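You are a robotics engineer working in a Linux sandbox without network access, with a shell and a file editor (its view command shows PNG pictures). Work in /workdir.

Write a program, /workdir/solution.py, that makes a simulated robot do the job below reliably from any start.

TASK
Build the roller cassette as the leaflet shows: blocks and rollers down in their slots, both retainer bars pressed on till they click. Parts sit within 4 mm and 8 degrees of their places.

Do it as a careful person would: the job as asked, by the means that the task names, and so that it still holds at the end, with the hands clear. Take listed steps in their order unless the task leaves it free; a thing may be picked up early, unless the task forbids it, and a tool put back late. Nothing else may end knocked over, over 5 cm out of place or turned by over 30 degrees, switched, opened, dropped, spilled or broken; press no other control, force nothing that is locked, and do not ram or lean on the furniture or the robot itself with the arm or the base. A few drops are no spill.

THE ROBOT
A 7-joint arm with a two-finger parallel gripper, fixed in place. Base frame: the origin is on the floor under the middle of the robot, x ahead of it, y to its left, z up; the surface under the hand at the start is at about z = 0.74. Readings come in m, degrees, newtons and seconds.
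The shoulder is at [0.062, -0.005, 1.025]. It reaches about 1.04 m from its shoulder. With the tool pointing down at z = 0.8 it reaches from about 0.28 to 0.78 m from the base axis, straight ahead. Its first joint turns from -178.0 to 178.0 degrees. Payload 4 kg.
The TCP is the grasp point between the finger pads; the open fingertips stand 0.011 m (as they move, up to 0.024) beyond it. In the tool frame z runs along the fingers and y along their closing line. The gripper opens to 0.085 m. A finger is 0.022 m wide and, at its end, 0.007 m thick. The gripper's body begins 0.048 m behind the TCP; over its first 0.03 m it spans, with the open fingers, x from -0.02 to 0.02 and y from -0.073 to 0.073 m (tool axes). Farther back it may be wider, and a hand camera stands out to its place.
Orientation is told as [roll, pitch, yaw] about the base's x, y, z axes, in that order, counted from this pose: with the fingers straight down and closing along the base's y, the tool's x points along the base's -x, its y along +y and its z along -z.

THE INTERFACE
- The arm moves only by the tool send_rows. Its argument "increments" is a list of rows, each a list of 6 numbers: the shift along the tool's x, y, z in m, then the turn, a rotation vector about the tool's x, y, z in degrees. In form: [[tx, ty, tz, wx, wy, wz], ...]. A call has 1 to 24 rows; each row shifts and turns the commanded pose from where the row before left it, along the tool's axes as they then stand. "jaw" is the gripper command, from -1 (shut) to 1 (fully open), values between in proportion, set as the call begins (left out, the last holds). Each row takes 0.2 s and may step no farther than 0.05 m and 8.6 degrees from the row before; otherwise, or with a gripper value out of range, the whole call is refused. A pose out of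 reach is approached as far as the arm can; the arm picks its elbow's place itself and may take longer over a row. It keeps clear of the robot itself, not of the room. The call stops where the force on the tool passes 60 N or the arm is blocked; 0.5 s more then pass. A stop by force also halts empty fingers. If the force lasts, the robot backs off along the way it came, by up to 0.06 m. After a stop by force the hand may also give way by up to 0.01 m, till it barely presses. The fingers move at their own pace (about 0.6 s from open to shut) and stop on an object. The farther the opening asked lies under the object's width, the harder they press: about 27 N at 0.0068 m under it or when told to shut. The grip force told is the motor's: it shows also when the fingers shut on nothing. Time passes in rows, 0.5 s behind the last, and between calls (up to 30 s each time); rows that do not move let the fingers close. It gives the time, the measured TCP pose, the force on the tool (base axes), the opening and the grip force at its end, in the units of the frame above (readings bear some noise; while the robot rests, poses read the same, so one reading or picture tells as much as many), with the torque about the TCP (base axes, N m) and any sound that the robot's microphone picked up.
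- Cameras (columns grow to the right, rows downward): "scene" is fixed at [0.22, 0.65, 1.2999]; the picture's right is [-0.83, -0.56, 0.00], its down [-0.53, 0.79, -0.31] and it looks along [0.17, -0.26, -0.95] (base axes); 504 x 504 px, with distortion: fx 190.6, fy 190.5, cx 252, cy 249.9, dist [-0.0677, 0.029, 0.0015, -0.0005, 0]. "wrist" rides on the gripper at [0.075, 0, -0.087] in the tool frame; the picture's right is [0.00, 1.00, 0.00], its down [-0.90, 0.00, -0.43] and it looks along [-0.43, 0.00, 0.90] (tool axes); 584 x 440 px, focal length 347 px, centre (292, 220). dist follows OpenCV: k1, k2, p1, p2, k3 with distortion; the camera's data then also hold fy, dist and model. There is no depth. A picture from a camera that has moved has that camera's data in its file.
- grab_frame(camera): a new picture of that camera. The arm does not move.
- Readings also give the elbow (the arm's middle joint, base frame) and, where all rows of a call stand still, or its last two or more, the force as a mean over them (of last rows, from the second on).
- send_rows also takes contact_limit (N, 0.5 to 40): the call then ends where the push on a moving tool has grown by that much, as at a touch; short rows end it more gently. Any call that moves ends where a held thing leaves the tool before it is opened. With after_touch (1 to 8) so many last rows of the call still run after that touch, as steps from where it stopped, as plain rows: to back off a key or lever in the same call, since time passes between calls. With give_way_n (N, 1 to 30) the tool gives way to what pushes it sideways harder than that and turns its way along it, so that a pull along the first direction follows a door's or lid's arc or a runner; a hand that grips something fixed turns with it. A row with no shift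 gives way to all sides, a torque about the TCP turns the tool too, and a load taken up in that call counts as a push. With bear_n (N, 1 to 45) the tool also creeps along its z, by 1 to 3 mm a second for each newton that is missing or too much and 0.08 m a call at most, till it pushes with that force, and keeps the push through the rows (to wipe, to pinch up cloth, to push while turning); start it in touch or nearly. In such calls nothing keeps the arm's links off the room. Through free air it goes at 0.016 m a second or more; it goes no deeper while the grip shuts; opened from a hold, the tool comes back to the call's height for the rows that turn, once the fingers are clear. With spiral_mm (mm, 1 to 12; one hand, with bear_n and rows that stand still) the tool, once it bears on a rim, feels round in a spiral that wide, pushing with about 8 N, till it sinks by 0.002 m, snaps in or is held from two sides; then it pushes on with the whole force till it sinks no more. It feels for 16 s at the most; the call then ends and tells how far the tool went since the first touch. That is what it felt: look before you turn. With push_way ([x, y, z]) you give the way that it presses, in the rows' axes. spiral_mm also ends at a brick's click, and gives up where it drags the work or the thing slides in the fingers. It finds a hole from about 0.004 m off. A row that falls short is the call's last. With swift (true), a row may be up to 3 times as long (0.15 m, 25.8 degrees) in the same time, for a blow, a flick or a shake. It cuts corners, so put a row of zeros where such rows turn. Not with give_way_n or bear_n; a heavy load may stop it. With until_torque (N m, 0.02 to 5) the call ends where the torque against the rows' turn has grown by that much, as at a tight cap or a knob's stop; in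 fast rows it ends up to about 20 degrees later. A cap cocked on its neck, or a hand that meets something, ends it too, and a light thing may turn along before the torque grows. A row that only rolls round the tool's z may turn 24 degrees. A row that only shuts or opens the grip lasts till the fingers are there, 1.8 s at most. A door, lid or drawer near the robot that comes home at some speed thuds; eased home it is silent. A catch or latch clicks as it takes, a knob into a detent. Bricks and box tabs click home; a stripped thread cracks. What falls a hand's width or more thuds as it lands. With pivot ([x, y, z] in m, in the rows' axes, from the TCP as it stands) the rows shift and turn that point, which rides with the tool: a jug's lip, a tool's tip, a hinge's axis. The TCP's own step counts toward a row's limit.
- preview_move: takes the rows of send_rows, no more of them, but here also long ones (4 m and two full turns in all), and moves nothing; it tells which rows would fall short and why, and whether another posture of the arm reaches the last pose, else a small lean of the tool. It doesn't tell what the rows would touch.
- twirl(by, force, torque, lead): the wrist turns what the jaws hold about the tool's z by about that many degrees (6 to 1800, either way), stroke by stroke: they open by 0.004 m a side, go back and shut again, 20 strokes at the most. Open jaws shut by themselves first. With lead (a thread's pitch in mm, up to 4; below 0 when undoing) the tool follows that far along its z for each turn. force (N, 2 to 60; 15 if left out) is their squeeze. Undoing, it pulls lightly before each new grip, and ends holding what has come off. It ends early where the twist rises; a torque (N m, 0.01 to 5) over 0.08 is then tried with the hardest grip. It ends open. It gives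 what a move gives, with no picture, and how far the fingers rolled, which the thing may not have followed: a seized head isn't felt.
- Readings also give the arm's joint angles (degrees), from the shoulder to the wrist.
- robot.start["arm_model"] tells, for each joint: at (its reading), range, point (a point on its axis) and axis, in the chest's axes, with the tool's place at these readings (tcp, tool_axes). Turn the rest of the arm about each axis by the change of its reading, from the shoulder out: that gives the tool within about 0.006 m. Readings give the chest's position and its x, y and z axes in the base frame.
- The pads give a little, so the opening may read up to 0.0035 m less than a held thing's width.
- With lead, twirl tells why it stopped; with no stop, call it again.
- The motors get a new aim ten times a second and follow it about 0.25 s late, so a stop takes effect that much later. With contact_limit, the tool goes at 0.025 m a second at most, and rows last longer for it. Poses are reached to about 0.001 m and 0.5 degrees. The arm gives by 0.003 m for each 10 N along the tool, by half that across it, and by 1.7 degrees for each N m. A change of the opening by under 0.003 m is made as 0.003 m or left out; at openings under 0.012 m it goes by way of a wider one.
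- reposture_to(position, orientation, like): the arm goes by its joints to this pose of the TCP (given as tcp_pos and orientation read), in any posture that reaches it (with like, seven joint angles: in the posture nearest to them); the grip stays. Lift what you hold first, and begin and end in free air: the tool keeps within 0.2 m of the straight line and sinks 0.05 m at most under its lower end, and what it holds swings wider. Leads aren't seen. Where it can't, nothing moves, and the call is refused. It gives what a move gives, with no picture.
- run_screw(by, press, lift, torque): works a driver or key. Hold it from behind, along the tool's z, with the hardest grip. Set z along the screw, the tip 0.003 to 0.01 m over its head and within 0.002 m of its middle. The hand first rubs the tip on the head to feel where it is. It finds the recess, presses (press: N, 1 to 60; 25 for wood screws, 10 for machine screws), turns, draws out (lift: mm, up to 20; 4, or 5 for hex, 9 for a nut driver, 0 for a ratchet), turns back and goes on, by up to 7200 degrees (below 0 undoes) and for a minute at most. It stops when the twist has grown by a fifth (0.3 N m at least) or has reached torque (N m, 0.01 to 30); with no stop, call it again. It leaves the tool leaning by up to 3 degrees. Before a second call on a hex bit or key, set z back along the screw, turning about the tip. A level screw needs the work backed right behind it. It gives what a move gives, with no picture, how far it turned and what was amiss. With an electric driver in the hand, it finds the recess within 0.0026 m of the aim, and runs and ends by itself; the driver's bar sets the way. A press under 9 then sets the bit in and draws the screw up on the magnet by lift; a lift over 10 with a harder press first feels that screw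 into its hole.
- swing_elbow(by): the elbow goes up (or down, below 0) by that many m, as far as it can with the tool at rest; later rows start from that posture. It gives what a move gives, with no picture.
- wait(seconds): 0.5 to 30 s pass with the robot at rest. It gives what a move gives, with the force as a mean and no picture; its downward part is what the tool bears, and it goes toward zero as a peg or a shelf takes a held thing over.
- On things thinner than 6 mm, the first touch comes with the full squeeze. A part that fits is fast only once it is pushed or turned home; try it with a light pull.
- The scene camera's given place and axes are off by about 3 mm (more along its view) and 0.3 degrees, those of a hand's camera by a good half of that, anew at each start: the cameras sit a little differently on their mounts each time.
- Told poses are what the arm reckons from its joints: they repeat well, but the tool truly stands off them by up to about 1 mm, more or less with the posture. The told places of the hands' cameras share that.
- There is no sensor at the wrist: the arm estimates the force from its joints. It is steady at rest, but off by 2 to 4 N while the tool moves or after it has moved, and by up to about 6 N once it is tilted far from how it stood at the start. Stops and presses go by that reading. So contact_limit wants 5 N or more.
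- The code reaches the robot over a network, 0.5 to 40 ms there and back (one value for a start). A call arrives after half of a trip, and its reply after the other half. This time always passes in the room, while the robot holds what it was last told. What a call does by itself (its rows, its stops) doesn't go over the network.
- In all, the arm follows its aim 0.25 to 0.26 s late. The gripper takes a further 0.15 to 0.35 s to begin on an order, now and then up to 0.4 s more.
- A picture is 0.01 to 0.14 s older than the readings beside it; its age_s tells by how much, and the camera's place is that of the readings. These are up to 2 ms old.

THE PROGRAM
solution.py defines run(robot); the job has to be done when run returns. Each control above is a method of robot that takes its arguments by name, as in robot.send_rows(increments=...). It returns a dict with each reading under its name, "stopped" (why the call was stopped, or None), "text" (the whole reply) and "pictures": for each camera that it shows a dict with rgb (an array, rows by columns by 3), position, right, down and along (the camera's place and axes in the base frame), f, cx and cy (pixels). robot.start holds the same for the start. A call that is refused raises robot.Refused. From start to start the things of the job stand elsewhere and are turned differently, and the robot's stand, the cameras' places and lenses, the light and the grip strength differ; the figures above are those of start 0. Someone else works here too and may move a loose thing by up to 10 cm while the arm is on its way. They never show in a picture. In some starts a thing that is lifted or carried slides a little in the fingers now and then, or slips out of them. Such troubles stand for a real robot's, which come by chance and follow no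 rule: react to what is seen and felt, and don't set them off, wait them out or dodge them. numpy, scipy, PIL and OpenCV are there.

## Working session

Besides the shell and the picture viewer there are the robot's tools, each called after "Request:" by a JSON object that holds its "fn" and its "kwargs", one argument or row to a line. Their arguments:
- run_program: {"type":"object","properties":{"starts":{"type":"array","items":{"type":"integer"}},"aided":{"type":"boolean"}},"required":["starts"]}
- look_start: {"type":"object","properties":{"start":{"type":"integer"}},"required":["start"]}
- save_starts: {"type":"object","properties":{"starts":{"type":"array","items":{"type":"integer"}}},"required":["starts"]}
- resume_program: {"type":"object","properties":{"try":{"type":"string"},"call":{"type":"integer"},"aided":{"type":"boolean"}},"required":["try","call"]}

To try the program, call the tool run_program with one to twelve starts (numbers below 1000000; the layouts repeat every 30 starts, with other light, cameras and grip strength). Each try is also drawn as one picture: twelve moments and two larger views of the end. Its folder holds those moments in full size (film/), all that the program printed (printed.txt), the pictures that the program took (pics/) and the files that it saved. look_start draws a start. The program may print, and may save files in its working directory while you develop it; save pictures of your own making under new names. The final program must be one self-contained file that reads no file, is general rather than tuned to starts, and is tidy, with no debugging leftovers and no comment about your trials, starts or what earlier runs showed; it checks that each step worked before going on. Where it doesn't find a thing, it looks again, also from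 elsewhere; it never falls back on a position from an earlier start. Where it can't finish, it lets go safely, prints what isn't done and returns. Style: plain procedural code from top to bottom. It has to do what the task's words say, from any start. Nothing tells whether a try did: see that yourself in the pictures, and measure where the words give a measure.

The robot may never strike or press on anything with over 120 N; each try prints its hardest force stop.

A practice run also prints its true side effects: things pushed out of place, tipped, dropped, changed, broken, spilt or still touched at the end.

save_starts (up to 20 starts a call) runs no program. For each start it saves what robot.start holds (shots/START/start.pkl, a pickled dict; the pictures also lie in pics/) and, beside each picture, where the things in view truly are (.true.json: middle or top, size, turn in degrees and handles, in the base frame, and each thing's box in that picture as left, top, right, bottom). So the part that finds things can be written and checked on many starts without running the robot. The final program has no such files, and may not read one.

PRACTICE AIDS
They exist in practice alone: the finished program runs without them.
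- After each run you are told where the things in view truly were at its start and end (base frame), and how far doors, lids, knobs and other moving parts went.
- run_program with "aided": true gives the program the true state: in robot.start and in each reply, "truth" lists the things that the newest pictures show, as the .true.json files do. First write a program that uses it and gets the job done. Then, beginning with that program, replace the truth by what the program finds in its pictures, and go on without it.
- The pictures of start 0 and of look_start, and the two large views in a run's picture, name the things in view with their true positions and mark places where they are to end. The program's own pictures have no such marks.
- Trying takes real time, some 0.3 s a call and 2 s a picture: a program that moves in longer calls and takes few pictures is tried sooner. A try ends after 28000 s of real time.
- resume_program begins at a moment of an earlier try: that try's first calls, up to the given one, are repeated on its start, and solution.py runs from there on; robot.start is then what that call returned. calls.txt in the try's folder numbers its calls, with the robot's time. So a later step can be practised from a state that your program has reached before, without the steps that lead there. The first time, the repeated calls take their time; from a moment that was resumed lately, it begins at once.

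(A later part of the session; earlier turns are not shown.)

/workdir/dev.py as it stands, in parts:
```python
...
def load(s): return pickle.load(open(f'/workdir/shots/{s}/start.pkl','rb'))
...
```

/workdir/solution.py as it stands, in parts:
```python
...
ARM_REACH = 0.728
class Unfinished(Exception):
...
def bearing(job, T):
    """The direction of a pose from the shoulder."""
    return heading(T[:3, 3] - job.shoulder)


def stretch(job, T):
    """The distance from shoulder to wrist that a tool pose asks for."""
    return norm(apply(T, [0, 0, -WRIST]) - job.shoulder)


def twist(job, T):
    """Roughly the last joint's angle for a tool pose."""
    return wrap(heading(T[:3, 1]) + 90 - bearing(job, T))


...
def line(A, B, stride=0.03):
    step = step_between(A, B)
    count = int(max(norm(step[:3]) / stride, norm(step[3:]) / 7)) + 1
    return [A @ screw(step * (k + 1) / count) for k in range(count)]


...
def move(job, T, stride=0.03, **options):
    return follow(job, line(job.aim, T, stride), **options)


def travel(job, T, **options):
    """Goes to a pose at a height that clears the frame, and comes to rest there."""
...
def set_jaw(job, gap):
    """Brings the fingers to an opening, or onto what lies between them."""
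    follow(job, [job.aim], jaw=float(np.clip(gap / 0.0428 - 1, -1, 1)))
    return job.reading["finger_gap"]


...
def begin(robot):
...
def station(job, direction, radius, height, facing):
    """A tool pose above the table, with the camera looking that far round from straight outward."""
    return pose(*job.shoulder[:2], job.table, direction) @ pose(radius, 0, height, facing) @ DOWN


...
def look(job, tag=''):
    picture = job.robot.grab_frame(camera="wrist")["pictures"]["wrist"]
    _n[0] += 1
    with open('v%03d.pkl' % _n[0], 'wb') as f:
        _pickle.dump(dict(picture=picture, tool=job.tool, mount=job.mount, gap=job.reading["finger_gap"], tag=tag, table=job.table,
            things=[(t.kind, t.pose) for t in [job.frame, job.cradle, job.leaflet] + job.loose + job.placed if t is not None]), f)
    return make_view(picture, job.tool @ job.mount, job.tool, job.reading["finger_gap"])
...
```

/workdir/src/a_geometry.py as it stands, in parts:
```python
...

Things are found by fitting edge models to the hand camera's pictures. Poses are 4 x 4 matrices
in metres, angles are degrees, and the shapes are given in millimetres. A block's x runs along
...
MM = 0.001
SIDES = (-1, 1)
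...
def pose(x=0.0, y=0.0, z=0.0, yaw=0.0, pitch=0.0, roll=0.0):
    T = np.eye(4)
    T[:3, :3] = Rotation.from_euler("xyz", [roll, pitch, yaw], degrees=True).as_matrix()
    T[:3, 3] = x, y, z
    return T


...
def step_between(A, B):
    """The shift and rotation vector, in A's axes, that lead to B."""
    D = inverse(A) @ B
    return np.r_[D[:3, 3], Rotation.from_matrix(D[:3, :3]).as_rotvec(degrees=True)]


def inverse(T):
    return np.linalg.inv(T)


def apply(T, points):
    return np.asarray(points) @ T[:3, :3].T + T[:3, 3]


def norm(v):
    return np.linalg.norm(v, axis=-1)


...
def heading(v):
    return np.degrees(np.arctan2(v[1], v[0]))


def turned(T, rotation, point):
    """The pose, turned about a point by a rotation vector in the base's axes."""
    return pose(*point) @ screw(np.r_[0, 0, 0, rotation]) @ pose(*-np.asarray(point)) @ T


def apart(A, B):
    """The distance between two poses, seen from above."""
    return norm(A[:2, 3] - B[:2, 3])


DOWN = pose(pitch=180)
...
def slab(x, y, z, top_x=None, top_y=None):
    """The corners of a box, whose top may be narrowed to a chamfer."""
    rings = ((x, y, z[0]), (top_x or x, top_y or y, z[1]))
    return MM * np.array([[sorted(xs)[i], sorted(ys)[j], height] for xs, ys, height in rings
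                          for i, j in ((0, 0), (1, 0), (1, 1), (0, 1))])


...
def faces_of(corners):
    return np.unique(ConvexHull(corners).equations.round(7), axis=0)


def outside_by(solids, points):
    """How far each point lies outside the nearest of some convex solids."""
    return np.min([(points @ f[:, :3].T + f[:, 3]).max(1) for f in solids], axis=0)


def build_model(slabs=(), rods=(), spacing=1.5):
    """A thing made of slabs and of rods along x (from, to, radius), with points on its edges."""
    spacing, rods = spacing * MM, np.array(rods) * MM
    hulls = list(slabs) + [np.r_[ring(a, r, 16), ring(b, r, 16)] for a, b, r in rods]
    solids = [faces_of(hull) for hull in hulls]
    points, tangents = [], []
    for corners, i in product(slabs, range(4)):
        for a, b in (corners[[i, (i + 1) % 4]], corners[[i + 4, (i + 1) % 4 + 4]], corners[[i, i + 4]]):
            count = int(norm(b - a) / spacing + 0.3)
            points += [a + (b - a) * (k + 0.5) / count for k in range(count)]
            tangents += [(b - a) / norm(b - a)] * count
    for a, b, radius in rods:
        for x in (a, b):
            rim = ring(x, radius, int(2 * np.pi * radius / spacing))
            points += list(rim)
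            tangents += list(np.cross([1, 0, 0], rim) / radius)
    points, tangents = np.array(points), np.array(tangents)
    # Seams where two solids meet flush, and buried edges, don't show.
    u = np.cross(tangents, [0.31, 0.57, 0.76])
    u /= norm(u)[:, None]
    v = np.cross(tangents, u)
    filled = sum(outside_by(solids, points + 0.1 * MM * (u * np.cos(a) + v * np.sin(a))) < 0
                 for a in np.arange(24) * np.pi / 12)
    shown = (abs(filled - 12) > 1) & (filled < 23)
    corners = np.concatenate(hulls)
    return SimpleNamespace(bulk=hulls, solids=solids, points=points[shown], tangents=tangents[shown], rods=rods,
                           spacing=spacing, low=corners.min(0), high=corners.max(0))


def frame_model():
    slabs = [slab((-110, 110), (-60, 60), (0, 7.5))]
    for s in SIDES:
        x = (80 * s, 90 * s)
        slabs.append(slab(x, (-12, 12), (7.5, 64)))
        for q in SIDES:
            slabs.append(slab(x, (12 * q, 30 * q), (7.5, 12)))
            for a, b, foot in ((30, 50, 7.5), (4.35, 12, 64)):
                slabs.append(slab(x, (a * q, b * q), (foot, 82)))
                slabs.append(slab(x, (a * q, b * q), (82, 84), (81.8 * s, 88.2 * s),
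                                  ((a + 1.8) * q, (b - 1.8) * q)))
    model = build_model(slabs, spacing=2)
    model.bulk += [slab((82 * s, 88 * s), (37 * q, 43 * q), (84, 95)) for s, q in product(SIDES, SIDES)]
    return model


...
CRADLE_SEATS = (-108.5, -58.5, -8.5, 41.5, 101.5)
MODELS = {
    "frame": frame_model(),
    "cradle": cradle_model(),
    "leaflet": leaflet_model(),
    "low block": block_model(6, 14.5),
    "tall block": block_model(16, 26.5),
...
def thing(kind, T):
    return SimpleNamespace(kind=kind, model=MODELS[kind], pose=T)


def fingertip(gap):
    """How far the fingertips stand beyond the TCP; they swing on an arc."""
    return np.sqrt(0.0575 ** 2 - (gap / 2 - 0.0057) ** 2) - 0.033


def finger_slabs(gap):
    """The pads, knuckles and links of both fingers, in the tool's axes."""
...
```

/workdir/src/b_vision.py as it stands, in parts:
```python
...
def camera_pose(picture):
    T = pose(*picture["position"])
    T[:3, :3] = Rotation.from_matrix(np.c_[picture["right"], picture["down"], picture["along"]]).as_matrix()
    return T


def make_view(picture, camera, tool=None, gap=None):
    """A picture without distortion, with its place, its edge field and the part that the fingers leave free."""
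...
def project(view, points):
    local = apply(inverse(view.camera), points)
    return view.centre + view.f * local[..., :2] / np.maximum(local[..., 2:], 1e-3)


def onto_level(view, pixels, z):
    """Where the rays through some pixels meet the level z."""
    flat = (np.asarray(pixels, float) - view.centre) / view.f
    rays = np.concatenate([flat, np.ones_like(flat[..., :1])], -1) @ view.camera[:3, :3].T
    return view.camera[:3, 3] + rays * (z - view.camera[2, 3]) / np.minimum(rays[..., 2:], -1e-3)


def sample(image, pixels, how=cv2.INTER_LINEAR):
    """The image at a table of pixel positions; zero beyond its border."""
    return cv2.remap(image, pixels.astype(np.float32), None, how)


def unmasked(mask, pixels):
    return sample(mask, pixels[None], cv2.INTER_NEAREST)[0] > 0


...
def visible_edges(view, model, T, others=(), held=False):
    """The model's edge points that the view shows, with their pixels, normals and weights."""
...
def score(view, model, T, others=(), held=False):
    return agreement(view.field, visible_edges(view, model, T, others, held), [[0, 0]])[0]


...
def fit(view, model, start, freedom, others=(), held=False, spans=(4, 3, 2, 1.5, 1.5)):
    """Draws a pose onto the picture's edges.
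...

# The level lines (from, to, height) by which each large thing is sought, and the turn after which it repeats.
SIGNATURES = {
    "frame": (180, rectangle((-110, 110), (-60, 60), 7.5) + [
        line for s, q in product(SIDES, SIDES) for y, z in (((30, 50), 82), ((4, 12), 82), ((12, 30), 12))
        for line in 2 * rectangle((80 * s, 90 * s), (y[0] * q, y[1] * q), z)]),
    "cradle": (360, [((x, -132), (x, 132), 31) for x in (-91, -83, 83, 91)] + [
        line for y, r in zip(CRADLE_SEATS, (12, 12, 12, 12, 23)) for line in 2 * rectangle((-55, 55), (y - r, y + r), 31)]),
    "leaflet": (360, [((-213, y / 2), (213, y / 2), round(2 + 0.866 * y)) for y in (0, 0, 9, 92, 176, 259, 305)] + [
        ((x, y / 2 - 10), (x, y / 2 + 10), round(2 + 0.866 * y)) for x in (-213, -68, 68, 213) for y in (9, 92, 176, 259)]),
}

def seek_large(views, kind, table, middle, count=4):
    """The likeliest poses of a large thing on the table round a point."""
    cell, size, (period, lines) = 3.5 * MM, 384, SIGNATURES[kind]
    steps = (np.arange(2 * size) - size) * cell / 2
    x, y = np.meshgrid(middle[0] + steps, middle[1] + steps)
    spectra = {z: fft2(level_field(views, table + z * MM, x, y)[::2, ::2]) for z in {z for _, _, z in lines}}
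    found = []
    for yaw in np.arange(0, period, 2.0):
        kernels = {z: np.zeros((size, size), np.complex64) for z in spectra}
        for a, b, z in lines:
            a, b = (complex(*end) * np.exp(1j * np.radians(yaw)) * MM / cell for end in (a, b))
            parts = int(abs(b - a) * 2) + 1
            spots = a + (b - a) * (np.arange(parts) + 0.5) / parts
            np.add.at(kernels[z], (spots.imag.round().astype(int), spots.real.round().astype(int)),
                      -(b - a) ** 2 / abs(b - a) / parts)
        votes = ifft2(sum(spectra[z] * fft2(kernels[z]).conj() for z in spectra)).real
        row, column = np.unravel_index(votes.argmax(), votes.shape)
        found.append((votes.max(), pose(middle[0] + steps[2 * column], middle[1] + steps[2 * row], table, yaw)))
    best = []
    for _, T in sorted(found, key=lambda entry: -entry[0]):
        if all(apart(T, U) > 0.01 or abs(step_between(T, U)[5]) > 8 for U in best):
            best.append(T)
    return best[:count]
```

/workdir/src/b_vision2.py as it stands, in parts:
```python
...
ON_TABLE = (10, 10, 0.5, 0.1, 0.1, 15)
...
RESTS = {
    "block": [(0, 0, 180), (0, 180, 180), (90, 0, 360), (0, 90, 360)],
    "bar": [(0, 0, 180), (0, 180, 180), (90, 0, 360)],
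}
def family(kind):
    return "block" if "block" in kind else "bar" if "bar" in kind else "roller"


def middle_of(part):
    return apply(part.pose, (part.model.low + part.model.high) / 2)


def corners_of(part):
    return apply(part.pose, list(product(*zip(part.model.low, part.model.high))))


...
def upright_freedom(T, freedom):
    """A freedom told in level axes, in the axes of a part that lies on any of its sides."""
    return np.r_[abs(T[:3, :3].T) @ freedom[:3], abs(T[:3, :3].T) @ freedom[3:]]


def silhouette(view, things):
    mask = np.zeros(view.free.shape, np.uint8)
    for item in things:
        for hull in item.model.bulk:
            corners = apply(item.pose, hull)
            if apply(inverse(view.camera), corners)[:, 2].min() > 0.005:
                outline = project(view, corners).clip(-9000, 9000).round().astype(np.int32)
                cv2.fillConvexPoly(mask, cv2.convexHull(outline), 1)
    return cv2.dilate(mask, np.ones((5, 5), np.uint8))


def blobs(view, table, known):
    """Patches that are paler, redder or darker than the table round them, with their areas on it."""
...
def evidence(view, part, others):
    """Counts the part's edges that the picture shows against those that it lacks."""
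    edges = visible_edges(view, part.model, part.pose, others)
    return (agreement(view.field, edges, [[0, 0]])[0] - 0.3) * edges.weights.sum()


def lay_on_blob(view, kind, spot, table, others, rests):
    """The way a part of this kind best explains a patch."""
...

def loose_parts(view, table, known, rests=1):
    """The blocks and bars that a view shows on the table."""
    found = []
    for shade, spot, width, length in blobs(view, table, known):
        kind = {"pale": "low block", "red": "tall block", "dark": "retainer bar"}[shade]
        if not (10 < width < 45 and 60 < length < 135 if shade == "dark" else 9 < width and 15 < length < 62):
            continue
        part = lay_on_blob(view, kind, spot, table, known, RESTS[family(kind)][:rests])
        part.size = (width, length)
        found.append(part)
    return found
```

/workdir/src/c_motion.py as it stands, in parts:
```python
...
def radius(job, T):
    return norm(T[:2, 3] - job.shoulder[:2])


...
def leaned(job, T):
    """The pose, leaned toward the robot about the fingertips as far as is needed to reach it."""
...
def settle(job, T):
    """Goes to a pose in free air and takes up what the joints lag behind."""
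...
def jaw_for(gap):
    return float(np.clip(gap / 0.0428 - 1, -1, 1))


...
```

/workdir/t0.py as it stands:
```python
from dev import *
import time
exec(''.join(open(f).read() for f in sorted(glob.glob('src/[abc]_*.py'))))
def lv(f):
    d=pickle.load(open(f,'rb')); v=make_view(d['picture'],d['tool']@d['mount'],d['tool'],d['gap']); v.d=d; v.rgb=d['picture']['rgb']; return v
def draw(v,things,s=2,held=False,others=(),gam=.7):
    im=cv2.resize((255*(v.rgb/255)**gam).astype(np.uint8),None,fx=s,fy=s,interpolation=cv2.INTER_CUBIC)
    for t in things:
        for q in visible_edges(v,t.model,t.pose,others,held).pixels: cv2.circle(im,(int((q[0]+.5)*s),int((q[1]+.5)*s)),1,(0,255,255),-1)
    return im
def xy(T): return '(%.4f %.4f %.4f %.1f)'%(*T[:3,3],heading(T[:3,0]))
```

```bash
cd /workdir && python - <<'EOF'
s=open('src/a_geometry.py').read()
s=s.replace('''def build_model(slabs=(), rods=(), spacing=1.5):
    """A thing made of slabs and of rods along x (from, to, radius), with points on its edges."""''','''def build_model(slabs=(), rods=(), spacing=1.5, pins=()):
    """A thing made of slabs and of rods along x (from, to, radius), with points on its edges."""''')
s=s.replace('''    corners = np.concatenate(hulls)
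    return SimpleNamespace(bulk=hulls, solids=solids, points=points[shown], tangents=tangents[shown], rods=rods,
                           spacing=spacing, low=corners.min(0), high=corners.max(0))''','''    hulls += pins
    corners = np.concatenate(hulls)
    return SimpleNamespace(hulls=hulls, solids=[faces_of(hull) for hull in hulls], rods=rods, spacing=spacing,
                           points=points[shown], tangents=tangents[shown], low=corners.min(0), high=corners.max(0))''')
s=s.replace('''    model = build_model(slabs, spacing=2)
    model.bulk += [slab((82 * s, 88 * s), (37 * q, 43 * q), (84, 95)) for s, q in product(SIDES, SIDES)]
    return model
''','''    pins = [slab((82.5 * s, 87.5 * s), (37.5 * q, 42.5 * q), (84, 95)) for s, q in product(SIDES, SIDES)]
    return build_model(slabs, spacing=2, pins=pins)
''')
s=s.replace('''    return SimpleNamespace(kind=kind, model=MODELS[kind], pose=T)''','''    return SimpleNamespace(kind=kind, model=MODELS[kind], pose=T, seen_from=np.inf)''')
open('src/a_geometry.py','w').write(s)
s=open('src/b_vision2.py').read()
s=s.replace('item.model.bulk','item.model.hulls')
i=s.index('def loose_parts')
s=s[:i]+'''def loose_parts(view, table, known, rests):
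    """The blocks and bars that a view shows on the table, apart from the known things."""
    found = []
    for shade, spot, width, length in blobs(view, table, known):
        kind = {"pale": "low block", "red": "tall block", "dark": "retainer bar"}[shade]
        fitting = 10 < width < 40 and 80 < length < 125 if shade == "dark" else 12 < width < 42 and 18 < length < 62
        if fitting and 0.28 < norm(spot) < 0.98 and norm(spot - view.camera[:2, 3]) < view.camera[2, 3] - table:
            part = lay_on_blob(view, kind, spot, table, known, RESTS[family(kind)][:rests])
            if part.quality > 0.42:
                found.append(part)
    return found
'''
open('src/b_vision2.py','w').write(s)
s=open('src/b_vision.py').read()
s=s.replace('''# The level lines (from, to, height) by which each large thing is sought, and the turn after which it repeats.''','''# The level lines (from, to, height) by which each large thing is sought.''')
s=s.replace('"frame": (180, rectangle','"frame": rectangle').replace('(y[0] * q, y[1] * q), z)]),','(y[0] * q, y[1] * q), z)],')
s=s.replace('"cradle": (360, [','"cradle": [').replace('(y - r, y + r), 31)]),','(y - r, y + r), 31)],')
s=s.replace('"leaflet": (360, [','"leaflet": [').replace('for y in (9, 92, 176, 259)]),','for y in (9, 92, 176, 259)],')
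s=s.replace('''def seek_large(views, kind, table, middle, count=4):
    """The likeliest poses of a large thing on the table round a point."""
    cell, size, (period, lines) = 3.5 * MM, 384, SIGNATURES[kind]''','''def seek_large(views, lines, table, middle, within, yaws, count=6):
    """The likeliest poses of a pattern of lines on the table, within some distance of a point."""
    cell, size = 3.5 * MM, 64 * int((within + 0.25) / 0.112 + 0.8)''')
s=s.replace('''    for yaw in np.arange(0, period, 2.0):''','''    allowed = np.hypot(x - middle[0], y - middle[1])[::2, ::2] < within
    for yaw in yaws:''')
s=s.replace('''for z in spectra)).real
''','''for z in spectra)).real * allowed
''')
open('src/b_vision.py','w').write(s)
EOF
cat > src/d_know.py <<'EOF'


# ---------------------------------------------------------------- keeping track of things

def assembled(job):
    return [thing(kind, job.frame.pose @ seat) for kind, seat in job.placed]


def all_things(job, but=None):
    things = [job.frame, job.cradle, job.leaflet] + assembled(job) + job.loose
    return [item for item in things if item is not None and item is not but]


def shown_share(view, item, others=()):
    """How much of a thing's edges the view shows, of those that face the camera."""
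    middle = middle_of(item) - view.camera[:3, 3]
    aimed = SimpleNamespace(**vars(view))
    aimed.free, aimed.f = np.ones_like(view.free), view.f / 3
    aimed.camera = turned(view.camera, Rotation.align_vectors([middle], [view.camera[:3, 2]])[0].as_rotvec(degrees=True),
                          view.camera[:3, 3])
    whole = len(visible_edges(aimed, item.model, item.pose).points)
    return len(visible_edges(view, item.model, item.pose, others).points) / max(whole, 1)


def find_large(job, views, kind, middle, within, yaws, others=()):
    options = []
    for T in seek_large(views, SIGNATURES[kind], job.table, middle, within, yaws):
        view = max(views, key=lambda view: visible_edges(view, MODELS[kind], T).weights.sum())
        item = thing(kind, fit(view, MODELS[kind], T, ON_TABLE, others, spans=(6, 5, 4, 3, 2, 1.5, 1.5)))
        options.append((evidence(view, item, others), item))
    merit, item = max(options, key=lambda option: option[0])
    return item if merit > 10 else None


def body_brightness(view, roller):
    return np.median(sample(view.image, project(view, apply(roller.pose, np.outer(np.arange(-45, 46, 3), [MM, 0, 0])))[None]))


def cradle_rollers(job, views):
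    """The rollers in the cradle: the thick roll in the end seat, and of the rest the darker two are rubber."""
    rollers = [thing("metal roller", job.cradle.pose @ pose(0, y * MM, 0.03)) for y in CRADLE_SEATS]
    view = max(views, key=lambda view: visible_edges(view, job.cradle.model, job.cradle.pose).weights.sum())
    by_shade = sorted(rollers[:4], key=lambda roller: body_brightness(view, roller))
    kinds = ["rubber roller"] * 2 + ["metal roller"] * 2 + ["adhesive roll"]
    return [thing(kind, roller.pose) for kind, roller in zip(kinds, by_shade + rollers[4:])]


def note_parts(job, view, rests=1, hand=()):
    """Brings the list of loose parts up to date with a view."""
    for part in list(job.loose):
        others = all_things(job, part) + list(hand)
        distance = norm(middle_of(part) - view.camera[:3, 3])
        if distance > 0.5 or shown_share(view, part, others) < 0.6:
            continue
        spans = [max(1.5, k * view.f * MM / distance) for k in (4, 3, 2, 1.2, 0.8, 0.5)]
        T = fit(view, part.model, part.pose, upright_freedom(part.pose, ON_TABLE), others, spans=spans)
        if score(view, part.model, T, others) < (0.25 if family(part.kind) == "roller" else 0.35):
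            if distance < max(1.2 * part.seen_from, 0.3):
                job.loose = [other for other in job.loose if other is not part]
        elif distance < max(part.seen_from, 0.25):
            part.pose, part.seen_from = T, distance
    for part in loose_parts(view, job.table, all_things(job) + list(hand), rests):
        middle = middle_of(part)
        if min(outside_by(item.model.solids, apply(inverse(item.pose), [middle]))[0] for item in all_things(job)) > 0.008:
            part.seen_from = norm(middle - view.camera[:3, 3])
            job.loose.append(part)


def survey(job):
    """Finds the frame, the cradle, the leaflet and the loose parts."""
    picture = job.robot.start["pictures"]["scene"]
    scene = make_view(picture, camera_pose(picture))
    middle = onto_level(scene, scene.centre, job.table)
    cradle = seek_large([scene], SIGNATURES["cradle"], job.table, middle, 0.5, np.arange(0, 360, 2))[0]
    first, views = bearing(job, cradle), []
    middle = station(job, first - 20, 0.5, 0, 0)[:2, 3]
    for offsets, facing in (((18, -7, -32, -57), -90), ((-70, -45, -20, 5, 30, 55), 90)):
        for offset in offsets:
            travel(job, station(job, first + offset, 0.56, 0.33, facing), jaw=1)
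            views.append(look(job))
        job.frame = find_large(job, views, "frame", middle, 0.45, np.arange(0, 180, 2))
        job.cradle = find_large(job, views, "cradle", middle, 0.5, np.arange(0, 360, 2))
        if job.frame and job.cradle:
            break
    else:
        raise Unfinished("the frame or the cradle was not found")
    direction = bearing(job, job.frame.pose)
    for offset in (0, -25, 25):
        travel(job, station(job, direction + offset, 0.55, 0.3, 180) @ pose(pitch=-10))
        views.append(look(job))
        job.leaflet = find_large(job, views, "leaflet", station(job, direction, 0.8, 0, 0)[:2, 3], 0.3,
                                 direction - 90 + np.arange(-50, 50, 1.5))
        if job.leaflet:
            break
    job.loose = cradle_rollers(job, views)
    for view in views:
        note_parts(job, view)
    job.ground = [corner[:2] for item in (job.frame, job.cradle) for corner in corners_of(item)]


def search(job, kind):
    """Looks over the table from several places till a part of this kind is seen."""
    direction = bearing(job, job.frame.pose)
    for facing, height in ((-90, 0.28), (90, 0.22)):
        for offset in sorted(np.arange(-65, 50, 22), key=lambda offset: abs(direction + offset - bearing(job, job.tool))):
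            travel(job, station(job, direction + offset, 0.55, height, facing), jaw=1)
            note_parts(job, look(job), rests=4)
            if any(part.kind == kind for part in job.loose):
                return
    raise Unfinished(f"no {kind} was found")


def locate_frame(job, view, hand=()):
    """Fits the frame anew. Tells whether it still stands about where it did."""
    others = assembled(job) + list(hand)
    T = fit(view, job.frame.model, job.frame.pose, (5, 5, 1, 0.1, 0.1, 3), others, spans=(8, 6, 4, 3, 2, 1.5, 1.5))
    if score(view, job.frame.model, T, others) < 0.25:
        return False
    job.frame.pose = pose(*T[:3, 3], heading(T[:3, 0]))
    return True


def refind_frame(job):
    for facing in (-90, 90, 180):
        travel(job, station(job, bearing(job, job.frame.pose), min(radius(job, job.frame.pose), 0.58), 0.3, facing))
        yaws = heading(job.frame.pose[:3, 0]) + np.arange(-90, 90, 2)
        frame = find_large(job, [look(job)], "frame", job.frame.pose[:2, 3], 0.15, yaws, in_hand(job))
        if frame:
            job.frame = frame
            return
    raise Unfinished("the frame was not found again")


def in_hand(job):
    return [thing(job.held.kind, job.tool @ job.held.offset)] if job.held else []


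def measure_hold(job, view):
    """Fits the held part between the fingers. Tells how well it was seen."""
    held = job.held
    fingers = SimpleNamespace(pose=job.tool, model=SimpleNamespace(solids=[faces_of(s) for s in finger_slabs(held.width)]))
    model, along_tool = MODELS[held.kind], abs(held.offset[:3, :3].T)
    freedom = np.r_[along_tool @ [2, 0.4, 1], along_tool @ [0.4, 2, 0.6]]
    T = fit(view, model, job.tool @ held.offset, freedom, [fingers], True, spans=(6, 4, 3, 2, 1.5, 1.5))
    held.offset = inverse(job.tool) @ T
    return score(view, model, T, [fingers], True)
EOF
cat > src/e_plan.py <<'EOF'


# ---------------------------------------------------------------- planning grips

# The hand's body and its camera, in the tool's axes.
HAND = [slab((-40, 40), (-45, 45), (-200, -66)), slab((40, 110), (-30, 30), (-130, -75))]
FINGER_PLAY = 0.006
HOVER = 0.065


def surface_points(corners):
    counts = [int(norm(corners[k] - corners[0]) / 0.005) + 2 for k in (1, 3, 4)]
    grid = np.array(list(product(*(np.linspace(0, 1, count) for count in counts))))
    u, v, w = grid[((grid == 0) | (grid == 1)).any(1)].T
    weights = np.array([(1 - u) * (1 - v), u * (1 - v), u * v, (1 - u) * v])
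    return np.r_[weights * (1 - w), weights * w].T @ corners


def hand_points(gap):
    return np.concatenate([surface_points(corners) for corners in finger_slabs(gap) + HAND])


def clearance(points, things):
    """The least distance between some points and some things, up to 15 mm."""
    least = 0.015
    for item in things:
        local = apply(inverse(item.pose), points)
        near = local[((local > item.model.low - least) & (local < item.model.high + least)).all(1)]
        if len(near):
            least = min(least, outside_by(item.model.solids, near).min())
    return least


def is_upright(part):
    return family(part.kind) == "roller" or part.pose[2, 2] > 0.9


def pick_pose(job, part, grip):
    """Where the tool takes a part: the pads' ends round its middle, as low as the table allows."""
    yaw = heading(grip.side * part.pose[:3, grip.axis]) - 90
    T = pose(*middle_of(part), yaw) @ pose(roll=grip.roll) @ pose(pitch=grip.pitch) @ DOWN
    T = T @ pose(z=0.007 - fingertip(grip.width))
    lowest = apply(T, np.concatenate(finger_slabs(grip.width + 2 * FINGER_PLAY)))[:, 2].min()
    return pose(z=max(0, job.table + 0.003 - lowest)) @ T


def hold_offset(part, grip, pick):
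    """The part's pose in the tool's axes, once it lies flat against the pads."""
    level = np.cross(grip.side * part.pose[:3, grip.axis], [0, 0, 1])
    return inverse(pick) @ turned(part.pose, grip.roll * level / norm(level), middle_of(part))


def grips(part, pitches, rolls):
    """The ways to close the fingers across a part, the most upright first."""
    size = part.model.high - part.model.low
    axes = [axis for axis in range(3) if size[axis] < 0.05 and abs(part.pose[2, axis]) < 0.5]
    return [SimpleNamespace(axis=axis, side=side, pitch=pitch, roll=roll, width=size[axis],
                            cost=abs(pitch) + abs(roll) * (0.5 if family(part.kind) == "roller" else 3))
            for axis, side, pitch, roll in product(axes, SIDES, pitches, rolls)]


def awkwardness(job, T):
    """What a tool pose costs for nearing the last joint's stop; infinite where the arm can't take it."""
    if abs(twist(job, T)) > 160 or stretch(job, pose(z=0.012) @ T) > ARM_REACH + MM:
        return np.inf
    return 0.1 * max(0, abs(twist(job, T)) - 100)


def room_to_pick(job, part, grip):
    pick, points = pick_pose(job, part, grip), hand_points(grip.width + 2 * FINGER_PLAY)
    if apply(pick, np.concatenate(HAND))[:, 2].min() < job.table + 0.008:
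        return 0
    hover = pick @ pose(z=-HOVER)
    return min(clearance(apply(T, points), all_things(job, part))
               for T in (pick, pick @ pose(z=-HOVER / 2), hover, pose(z=0.04) @ hover))


def best_plan(options, room):
    """The cheapest option, counting a lack of room as a cost too."""
    best, least = None, np.inf
    for option in sorted(options, key=lambda option: option.cost):
        if option.cost >= least:
            break
        space = room(option)
        cost = option.cost + 3 * max(0, 7 - space / MM)
        if space > 1.5 * MM and cost < least:
            best, least = option, cost
    return best


def plan_for_seat(job, part, seat):
    """A grip that takes the part where it lies and fits it into its seat, if there is one."""
    if not is_upright(part):
        return None
    roller, options = family(part.kind) == "roller", []
    for grip in grips(part, range(-24, 25, 3) if roller else (-6, -3, 0, 3, 6), range(-24, 25, 4) if roller else (0,)):
        pick = pick_pose(job, part, grip)
        if grip.axis != int(roller) or awkwardness(job, pick) == np.inf:
            continue
        for half_turn in (0, 180):
            goal = seat @ pose(yaw=half_turn)
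            T = job.frame.pose @ goal @ inverse(hold_offset(part, grip, pick))
            lean = norm(step_between(T, leaned(job, T))[3:])
            cost = grip.cost + awkwardness(job, pick) + awkwardness(job, leaned(job, pose(z=0.012) @ T) @ pose(z=0.012))
            cost += 3 * lean + 0.01 * abs(twist(job, T) - twist(job, pick))
            options.append(SimpleNamespace(grip=grip, seat=goal, tool=T, cost=cost))

    def room(option):
        points = apply(option.tool, hand_points(option.grip.width + 0.005))
        at_seat = clearance(points, all_things(job, part))
        return min(at_seat + 2 * MM, room_to_pick(job, part, option.grip)) if at_seat > 0 else 0

    return best_plan(options, room)


def free_spot(job, part):
    """The most open place on the part of the table that things are known to stand on."""
    ground = np.array(job.ground + [middle_of(item)[:2] for item in job.loose])
    edges = ConvexHull(ground).equations
    spots = np.array(list(product(*(np.arange(low, high, 0.01) for low, high in zip(ground.min(0), ground.max(0))))))
    distance = norm(spots - job.shoulder[:2])
    spots = spots[((spots @ edges[:, :2].T + edges[:, 2]).max(1) < -0.01) & (distance > 0.36) & (distance < 0.66)]
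    space = np.full(len(spots), 0.09)
    for item in all_things(job, part):
        corners = corners_of(item)
        outline = ConvexHull(corners[:, :2]).equations
        tallness = min(corners[:, 2].max() - job.table, 0.09)
        space = np.minimum(space, (spots @ outline[:, :2].T + outline[:, 2]).max(1) - 0.6 * tallness)
    return spots[np.argmax(space - 0.02 * norm(spots - part.pose[:2, 3]))]


def plan_for_table(job, part):
    """A grip that brings the part to an open place within easy reach, tipping it toward upright if it has fallen."""
    options = []
    for tip in (0,) if is_upright(part) else (90, -90, 0):
        for grip in grips(part, range(-30, 31, 5) if tip == 0 else (-0.5 * tip, -0.6 * tip, -0.4 * tip), range(-20, 21, 4)):
            tipped = turned(part.pose, tip * grip.side * part.pose[:3, grip.axis], middle_of(part))
            if tip == 0 or tipped[2, 2] > part.pose[2, 2] + 0.5:
                cost = grip.cost + awkwardness(job, pick_pose(job, part, grip)) + 200 * (tip == 0)
                options.append(SimpleNamespace(grip=grip, seat=None, rest=tipped, cost=cost))
    return best_plan(options, lambda option: room_to_pick(job, part, option.grip))


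def put_pose(job, part, rest):
    """Where the tool sets the held part down on an open place, resting as told."""
    spot, held, options = free_spot(job, part), job.held, []
    points = np.r_[hand_points(held.width + 2 * FINGER_PLAY),
                   apply(held.offset, np.concatenate([surface_points(hull) for hull in box_of(part)]))]
    for yaw in range(0, 360, 15):
        T = pose(yaw=yaw) @ rest
        T = pose(*spot - middle_of(thing(part.kind, T))[:2]) @ T @ inverse(held.offset)
        T = pose(z=job.table - apply(T, points)[:, 2].min()) @ T
        cost = awkwardness(job, T) + 0.02 * abs(twist(job, T) - twist(job, job.tool))
        options.append(SimpleNamespace(tool=T, cost=cost))
    best = best_plan(options, lambda option: clearance(apply(option.tool, points), all_things(job, part)) - 5 * MM)
    if best is None:
        raise Unfinished("there is no room on the table")
    return best.tool


def box_of(part):
    return [slab(*zip(part.model.low / MM, part.model.high / MM))]
EOF
cat > src/f_handle.py <<'EOF'


# ---------------------------------------------------------------- handling the parts

# The height in the frame from which each kind of part is lowered, and that above which it has play.
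ENTRY = {"low block": (90, 90), "tall block": (90, 90), "metal roller": (100, 35), "rubber roller": (100, 61),
         "adhesive roll": (100, 93), "retainer bar": (100, 100)}


def holding(job):
    """Tells whether the fingers still stand on the part."""
    if job.held and not -0.005 < job.reading["finger_gap"] - job.held.width < 0.003:
        job.held = None
    return job.held is not None


def lower(job, T, force):
    """Moves in a straight line till it touches. Tells whether it got there untouched."""
    return follow(job, line(job.aim, T, 0.005), contact_limit=force)


def release(job):
    """Opens a little, draws the fingers straight up and only then opens wider."""
    set_jaw(job, job.held.width + 0.006)
    job.held = None
    move(job, leaned(job, pose(z=0.03) @ job.aim), 0.01)


def take(job, part, grip):
    """Looks at a part from close above, grips it and lifts it. Tells whether it is in the hand."""
    hover = pick_pose(job, part, grip) @ pose(z=-HOVER)
    travel(job, hover, jaw=jaw_for(grip.width + 2 * FINGER_PLAY))
    note_parts(job, look(job))
    if not any(other is part for other in job.loose) or room_to_pick(job, part, grip) < MM:
        return False
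    pick = pick_pose(job, part, grip)
    settle(job, pick @ pose(z=-0.03))
    reached = lower(job, pick, 8) or norm(step_between(job.tool, pick)[:3]) < 3 * MM
    job.loose = [other for other in job.loose if other is not part]
    if reached:
        settle(job, pick)
        set_jaw(job, 0)
        job.held = SimpleNamespace(kind=part.kind, width=grip.width, offset=hold_offset(part, grip, job.tool))
        job.held.offset[:3, 3] -= np.array([0, 1, 0]) * middle_of(thing(part.kind, job.held.offset))
    if not holding(job):
        set_jaw(job, grip.width + 2 * FINGER_PLAY)
        move(job, hover)
        return False
    job.ground.append(middle_of(part)[:2])
    move(job, pose(z=0.012) @ job.aim, 0.006)
    move(job, job.aim @ pose(z=-0.04), 0.015)
    return holding(job)


def put_down(job, rest):
    """Sets the held part down on an open place of the table."""
    part = in_hand(job)[0]
    for _ in range(3):
        T = put_pose(job, part, rest)
        travel(job, pose(z=0.05) @ T)
        if not holding(job):
            return
        view = look(job)
        measure_hold(job, view)
        note_parts(job, view, hand=in_hand(job))
        T, before = put_pose(job, part, rest), T
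        if apart(T, before) < 0.03:
            break
    travel(job, pose(z=0.05) @ T) if apart(T, job.aim) > 0.03 else None
    move(job, pose(z=0.012) @ T, 0.015)
    lower(job, pose(z=-0.003) @ T, 6)
    if holding(job):
        middle = middle_of(in_hand(job)[0])
        lying = pose(yaw=heading((job.tool @ job.held.offset @ inverse(rest))[:3, 0])) @ rest
        part = thing(part.kind, lying)
        part.pose = pose(*middle[:2] - middle_of(part)[:2], job.table - corners_of(part)[:, 2].min()) @ lying
        part.seen_from = 0.2
        job.loose.append(part)
        release(job)


def fetch(job, kind, seat):
    """Gets a part of this kind into the hand with a grip that fits its seat. Returns the seat, turned to suit."""
    for _ in range(12):
        if not any(part.kind == kind for part in job.loose):
            search(job, kind)
        parts = sorted((part for part in job.loose if part.kind == kind),
                       key=lambda part: (not is_upright(part), apart(part.pose, job.frame.pose)))
        for part, planner in [(part, plan_for_seat) for part in parts] + [(part, plan_for_table) for part in parts]:
            plan = planner(job, part, seat) if planner is plan_for_seat else planner(job, part)
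            if plan:
                break
        else:
            raise Unfinished(f"no {kind} can be gripped")
        if take(job, part, plan.grip):
            if plan.seat is not None:
                return plan.seat
            put_down(job, plan.rest)
    raise Unfinished(f"no {kind} could be taken")


def over_seat(job, seat, height):
    """The tool pose that holds the part straight above its seat, at a height in the frame."""
    return leaned(job, job.frame.pose @ pose(z=height - seat[2, 3]) @ seat @ inverse(job.held.offset))


def above_seat_by(job, seat):
    return (inverse(job.frame.pose) @ job.tool @ job.held.offset)[2, 3] - seat[2, 3]


def sight(job):
    """Measures the part in the hand and the frame in one picture. Tells whether both were seen."""
    view = look(job)
    quality = measure_hold(job, view)
    return locate_frame(job, view, in_hand(job)) and quality > 0.2


def insert(job, seat):
    """Lowers the held part into its seat and lets go. Tells whether it went all the way down."""
    entry, tight = (height * MM for height in ENTRY[job.held.kind])
    for attempt in range(4):
        travel(job, over_seat(job, seat, entry + 0.03))
        if not holding(job):
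            return False
        if not sight(job):
            refind_frame(job)
            continue
        settle(job, over_seat(job, seat, entry))
        if not (holding(job) and sight(job)):
            continue
        settle(job, over_seat(job, seat, entry))
        if tight < entry and lower(job, over_seat(job, seat, tight), 8):
            settle(job, over_seat(job, seat, tight))
        for force in (10, 15, 20):
            lower(job, pose(z=-above_seat_by(job, seat) - 0.004) @ job.tool, force)
            if not holding(job):
                return False
            if above_seat_by(job, seat) < 2 * MM:
                break
        if job.held.kind == "retainer bar":
            lower(job, pose(z=-0.02) @ job.tool, 35)
        if above_seat_by(job, seat) < 2 * MM:
            release(job)
            return True
        lower(job, pose(z=entry - seat[2, 3] - above_seat_by(job, seat)) @ job.tool, 25)
    raise Unfinished(f"the {job.held.kind} does not go into its place")


def steps():
    """The parts and their seats in the frame, in the leaflet's order."""
    slots = list(product((-0.085, 0.085), (-0.021, 0.021)))
    return ([("low block", pose(x, y, 0.012)) for x, y in slots]
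            + [("metal roller", pose(0, y, 0.022)) for y in (-0.021, 0.021)]
            + [("tall block", pose(x, y, 0.0265)) for x, y in slots]
            + [("rubber roller", pose(0, y, 0.0465)) for y in (-0.021, 0.021)]
            + [("adhesive roll", pose(0, 0, 0.0727))]
            + [("retainer bar", pose(x, 0, 0.084)) for x in (-0.085, 0.085)])


def run(robot):
    job = begin(robot)
    try:
        survey(job)
        for kind, seat in steps():
            for _ in range(5):
                if insert(job, fetch(job, kind, seat)):
                    job.placed.append((kind, seat))
                    break
            else:
                raise Unfinished(f"the {kind} was lost again and again")
        travel(job, station(job, bearing(job, job.frame.pose), 0.5, 0.25, -90), jaw=1)
        look(job)
        print("The cassette is built.")
    except Unfinished as reason:
        print(f"Not finished: {reason}.")
EOF
cat > dbg.py <<'EOF'


import pickle as _pickle, time as _time, sys as _sys
_n = [0]
def _f(T): return '(%.4f %.4f %.4f y%.1f)' % (*T[:3, 3], heading(T[:3, 0]))
def _v(x, n=1): return '[' + ' '.join('%.*f' % (n, a) for a in x) + ']'
def _s(x): return _v(np.r_[x[:3] * 1e3, x[3:]])
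def look(job):
    reply = job.robot.grab_frame(camera="wrist")
    picture = reply["pictures"]["wrist"]
    _n[0] += 1
    tag = _sys._getframe(1).f_code.co_name
    with open('v%03d.pkl' % _n[0], 'wb') as f:
        _pickle.dump(dict(picture=picture, tool=job.tool, mount=job.mount, gap=job.reading["finger_gap"], tag=tag, table=job.table,
            truth=reply.get('truth'), held=vars(job.held) if job.held else None, placed=job.placed, shoulder=job.shoulder,
            frame=job.frame.pose if job.frame else None,
            things=[(t.kind, t.pose) for t in all_things(job)]), f)
    print('  look v%03d %s t=%.0f' % (_n[0], tag, job.reading['time_s']))
    return make_view(picture, job.tool @ job.mount, job.tool, job.reading["finger_gap"])
_follow = follow
_calls = [0]
def follow(job, poses, **o):
    ok = _follow(job, poses, **o)
    r = job.reading; who = _sys._getframe(1).f_code.co_name
    snd = {k: v for k, v in r.items() if 'sound' in k or 'hear' in k}
    if not ok or who in ('lower', 'set_jaw') or any(snd.values()):
        print('    %s ok=%d t=%.1f miss%s F%s gap%.1f %s %s' % (who, ok, r['time_s'], _s(step_between(poses[-1], job.tool)), _v(r['contact_force']), r['finger_gap'] * 1e3, r['stopped'] or '', snd or ''))
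        if 'click' in r['text'] or 'thud' in r['text'] or (not ok and not r['stopped']): print('    TEXT', r['text'].replace('\n', ' | '))
    return ok
_survey = survey
def survey(job):
    _survey(job)
    for t in all_things(job): print('  ', t.kind, _f(t.pose), '%.2f' % t.seen_from)
_take = take
def take(job, part, grip):
    print(' take', part.kind, _f(part.pose), 'up%.1f r%.3f' % (part.pose[2, 2], radius(job, part.pose)), 'ax%d p%d r%d' % (grip.axis, grip.pitch, grip.roll), 'tw%.0f' % twist(job, pick_pose(job, part, grip)))
    ok = _take(job, part, grip)
    if not ok: print(' TAKE FAILED')
    return ok
_mh = measure_hold
def measure_hold(job, view):
    before = job.held.offset.copy()
    q = _mh(job, view)
    D = job.held.offset @ inverse(before); c = middle_of(thing(job.held.kind, before))
    print('    hold q%.2f d%s rot%s' % (q, _v((apply(D, c) - c) * 1e3), _v(Rotation.from_matrix(D[:3, :3]).as_rotvec(degrees=True))))
    return q
_lf = locate_frame
def locate_frame(job, view, hand=()):
    before = job.frame.pose.copy()
    ok = _lf(job, view, hand)
    print('    frame ok=%d q%.2f d%s' % (ok, score(view, job.frame.model, job.frame.pose, assembled(job) + list(hand)), _s(step_between(before, job.frame.pose))))
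    return ok
_release = release
def release(job):
    print('    release at', _s(step_between(job.frame.pose, job.tool @ job.held.offset)))
    _release(job)
_np = note_parts
def note_parts(job, view, *a, **k):
    before = [(p, p.pose.copy()) for p in job.loose]
    _np(job, view, *a, **k)
    for p, T in before:
        if not any(p is q for q in job.loose): print('    GONE', p.kind, _f(T))
    for q in job.loose:
        if not any(p is q for p, _ in before): print('    NEW', q.kind, _f(q.pose), 'up%.1f q%.2f' % (q.pose[2, 2], getattr(q, 'quality', 0)))
_pd = put_down
def put_down(job, *a):
    print(' put_down'); return _pd(job, *a)
_ins = insert
def insert(job, seat):
    print(' insert', job.held.kind, _f(seat), 'r%.3f' % radius(job, job.frame.pose @ seat))
    ok = _ins(job, seat)
    print(' -> inserted' if ok else ' -> INSERT FAILED')
    return ok
EOF
cat > build.sh <<'EOF'
#!/bin/sh
cd /workdir; if [ "$1" = final ]; then cat src/*.py > solution.py; else cat src/*.py dbg.py > solution.py; fi; python -c "import solution"
EOF
chmod +x build.sh; sed -i 's/src\/\[abc\]_\*.py/src\/*.py/' t0.py; ls src; LC_ALL=C ls src; time ./build.sh
cat > t5.py <<'EOF'
from t0 import *
# offline: survey + planning on recorded views
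class R: pass
for s in (0,1,5,6,8,12,18,22):
    V=[lv(f'runs/008_start{s}/v{k+1:03d}.pkl') for k in range(4)]; T=truth(s); t=time.time()
    r=R(); r.start=load(s); job=begin(r); job.mount=V[0].d['mount']
    first=bearing(job,V[0].tool)-22; middle = station(job, first - 20, 0.5, 0, 0)[:2, 3]
    job.frame = find_large(job, V, "frame", middle, 0.45, np.arange(0, 180, 2))
    job.cradle = find_large(job, V, "cradle", middle, 0.5, np.arange(0, 360, 2))
    direction = bearing(job, job.frame.pose)
    job.leaflet = find_large(job, V, "leaflet", station(job, direction, 0.8, 0, 0)[:2, 3], 0.3, direction - 90 + np.arange(-50, 50, 1.5))
    job.loose=cradle_rollers(job,V); t1=time.time()
    for v in V: note_parts(job,v)
    job.ground = [corner[:2] for item in (job.frame, job.cradle) for corner in corners_of(item)]
    print(s,'leaf',job.leaflet and xy(job.leaflet.pose),'t %.1f %.1f'%(t1-t,time.time()-t1))
    out=[]
    for p in job.loose:
        d=[norm(p.pose[:2,3]-t_['centre'][:2]) for t_ in T]; j=int(np.argmin(d)); t1=time.time()
        seat=[x for k,x in steps() if k==p.kind][-1]
        pl=plan_for_seat(job,p,seat) or plan_for_table(job,p)
        out.append('%s%s %.0f %s'%(p.kind[:3],'' if T[j]['name'][:3]==p.kind[:3] else '!!',d[j]*1e3,'NONE' if not pl else '%sp%dr%d'%('T' if pl.seat is None else '',pl.grip.pitch,pl.grip.roll))+(' %.0fs'%(time.time()-t1) if time.time()-t1>1.5 else ''))
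    print('   ',len(out),' | '.join(out))
EOF
python t5.py
```

```text
a_geometry.py
b_vision.py
b_vision2.py
c_motion.py
d_know.py
e_plan.py
f_handle.py
a_geometry.py
b_vision.py
b_vision2.py
c_motion.py
d_know.py
e_plan.py
f_handle.py
0 leaf (0.4922 0.6927 0.7398 -46.1) t 13.0 8.4
    15 rub 1 p0r0 | rub 0 p0r0 | met 1 p0r0 | met 1 p0r0 | adh 1 p3r0 | low 1 p0r0 | low 0 p0r0 | tal 1 p0r0 | tal 0 p0r0 | tal 1 p0r0 | ret 0 Tp10r0 | low 0 p3r0 | low 1 Tp15r0 | tal 0 p0r0 | ret 1 p0r0
1 leaf (0.7689 0.1950 0.7398 -96.2) t 14.7 11.1
    15 rub 2 p0r0 | rub 3 p0r0 | met 2 p0r0 | met 1 p0r0 | adh 4 p0r0 | low 1 p3r0 | low 1 p0r0 | tal 2 p0r0 | tal 2 p0r0 | tal 1 p0r0 | low 2 p0r0 | low 2 p0r0 | tal 1 p0r0 | ret 3 p0r0 | ret 3 p0r0
5 leaf (0.5051 0.7277 0.7400 -49.5) t 13.8 11.6
    15 rub 3 p9r0 2s | rub 2 p0r0 | met 3 p0r0 | met 2 p3r0 | adh 3 p15r0 | tal 1 p0r0 | tal 2 p0r0 | low 2 p0r0 | low 1 p0r0 | low 3 Tp10r0 | tal 1 p0r0 | tal 1 p0r0 | ret 2 p0r0 | ret 2 p0r0 | low 3 p0r0
6 leaf (0.5205 0.6606 0.7400 -52.0) t 13.6 10.5
    15 rub!! 2 p0r0 | rub 1 p0r0 | met!! 2 p3r0 | met 1 p0r0 | adh 3 p9r0 | low 2 p0r0 | low 1 p0r0 | ret 3 p0r0 | low 2 p0r0 | tal 2 p0r0 | tal 1 p0r0 | tal 1 p0r0 | tal 2 p0r0 | ret 1 p0r0 | low 2 p0r0
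8 leaf (0.5646 0.6481 0.7399 -49.4) t 15.1 11.2
    15 rub 1 p0r0 | rub 2 p0r0 | met 0 p0r0 | met 2 p0r0 | adh 1 p0r0 | low 1 p0r0 | tal 1 p0r0 | tal 0 p0r0 | low 1 p0r0 | tal 0 p0r0 | ret 0 p0r0 | low 1 p0r0 | low 1 p0r0 | tal 1 p0r0 | ret 0 Tp15r0
12 leaf (0.4037 0.6914 0.7399 -54.1) t 12.6 10.3
    15 rub 2 p0r0 | rub 2 p0r0 | met 4 p0r0 | met 2 p0r0 | adh 3 p12r0 2s | low 2 p0r0 | tal 2 p0r0 | low 1 p0r0 | low 2 p0r0 | tal 2 p0r0 | tal 1 p0r0 | tal 1 p0r0 | ret 2 p0r0 | low 2 p0r0 | ret 3 p0r0
18 leaf (0.7386 0.2045 0.7396 -101.4) t 14.5 7.5
    13 rub 2 p0r0 | rub 1 p0r0 | met 1 p0r0 | met 0 p0r0 | adh 1 p0r0 | low 2 p0r0 | low 2 p0r0 | tal 2 p0r0 | ret 3 p0r0 | low 2 p0r0 | tal 1 p0r0 | tal 2 p0r0 | ret 1 p0r0
22 leaf (0.6135 0.4967 0.7400 -51.4) t 13.9 10.7
    15 rub 1 p0r-4 2s | rub 2 p0r0 | met 1 p0r0 | met 2 p0r0 | adh 4 p0r-4 | low 1 p0r0 | low 1 p0r0 | low 1 p0r0 | tal 1 p0r0 | tal 1 p0r0 | tal 1 p6r0 | low 2 p0r0 | tal 2 p0r0 | ret 2 p0r0 | ret 1 p0r0
real	0m1.416s
user	0m1.277s
sys	0m0.166s
```

```bash
cd /workdir && python - <<'EOF'
s=open('src/d_know.py').read()
a=s.index('def body_brightness'); b=s.index('def note_parts')
s=s[:a]+'''def shine(views, roller):
    """How bright a roller's body gets in some views, against the pictures as a whole."""
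    points = apply(roller.pose, MM * np.array(list(product(range(-45, 46, 5), range(-7, 8, 2), [0]))))
    shades = []
    for view in views:
        pixels = project(view, points)
        shades += list(sample(view.image, pixels[None])[0, unmasked(view.free, pixels), 1] / np.median(view.image[..., 1]))
    return np.percentile(shades or [0], 80)


def cradle_rollers(job, views):
    """The rollers in the cradle: the thick roll in the end seat, and of the rest the darker two are rubber."""
    rollers = [thing("metal roller", job.cradle.pose @ pose(0, y * MM, 0.03)) for y in CRADLE_SEATS]
    by_shade = sorted(rollers[:4], key=lambda roller: shine(views, roller))
    kinds = ["rubber roller"] * 2 + ["metal roller"] * 2 + ["adhesive roll"]
    return [thing(kind, roller.pose) for kind, roller in zip(kinds, by_shade + rollers[4:])]


'''+s[b:]
s=s.replace('''    for offset in (0, -25, 25):
        travel(job, station(job, direction + offset, 0.55, 0.3, 180) @ pose(pitch=-10))
        views.append(look(job))
        job.leaflet = find_large(job, views, "leaflet", station(job, direction, 0.8, 0, 0)[:2, 3], 0.3,
                                 direction - 90 + np.arange(-50, 50, 1.5))
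        if job.leaflet:
            break
''','''    for offset in (0, -25, 25):
        job.leaflet = find_large(job, views, "leaflet", station(job, direction, 0.8, 0, 0)[:2, 3], 0.3,
                                 direction - 90 + np.arange(-50, 50, 1.5))
        if job.leaflet:
            break
        travel(job, station(job, direction + offset, 0.55, 0.3, 180))
        views.append(look(job))
''')
open('src/d_know.py','w').write(s)
EOF
cat > t6.py <<'EOF'
from t0 import *
L=pickle.load(open('tmp/large.pkl','rb'))
for s in L:
    V=[lv(f'runs/008_start{s}/v{k+1:03d}.pkl') for k in range(4)]
    print(s,['%.2f'%shine(V,thing('metal roller',L[s]['cradle']@pose(0,y*MM,.03))) for y in CRADLE_SEATS])
EOF
python t6.py; ./build.sh
```

```text
0 ['1.72', '0.18', '1.93', '0.19', '2.15']
1 ['1.52', '0.15', '1.69', '0.17', '2.74']
5 ['2.04', '0.23', '2.32', '0.23', '2.55']
6 ['3.26', '0.27', '3.36', '0.27', '3.34']
8 ['2.79', '0.22', '2.85', '0.22', '3.15']
12 ['1.88', '0.18', '1.94', '0.19', '2.02']
18 ['1.89', '0.19', '1.99', '0.19', '2.26']
22 ['1.40', '0.16', '1.40', '0.17', '2.11']
```

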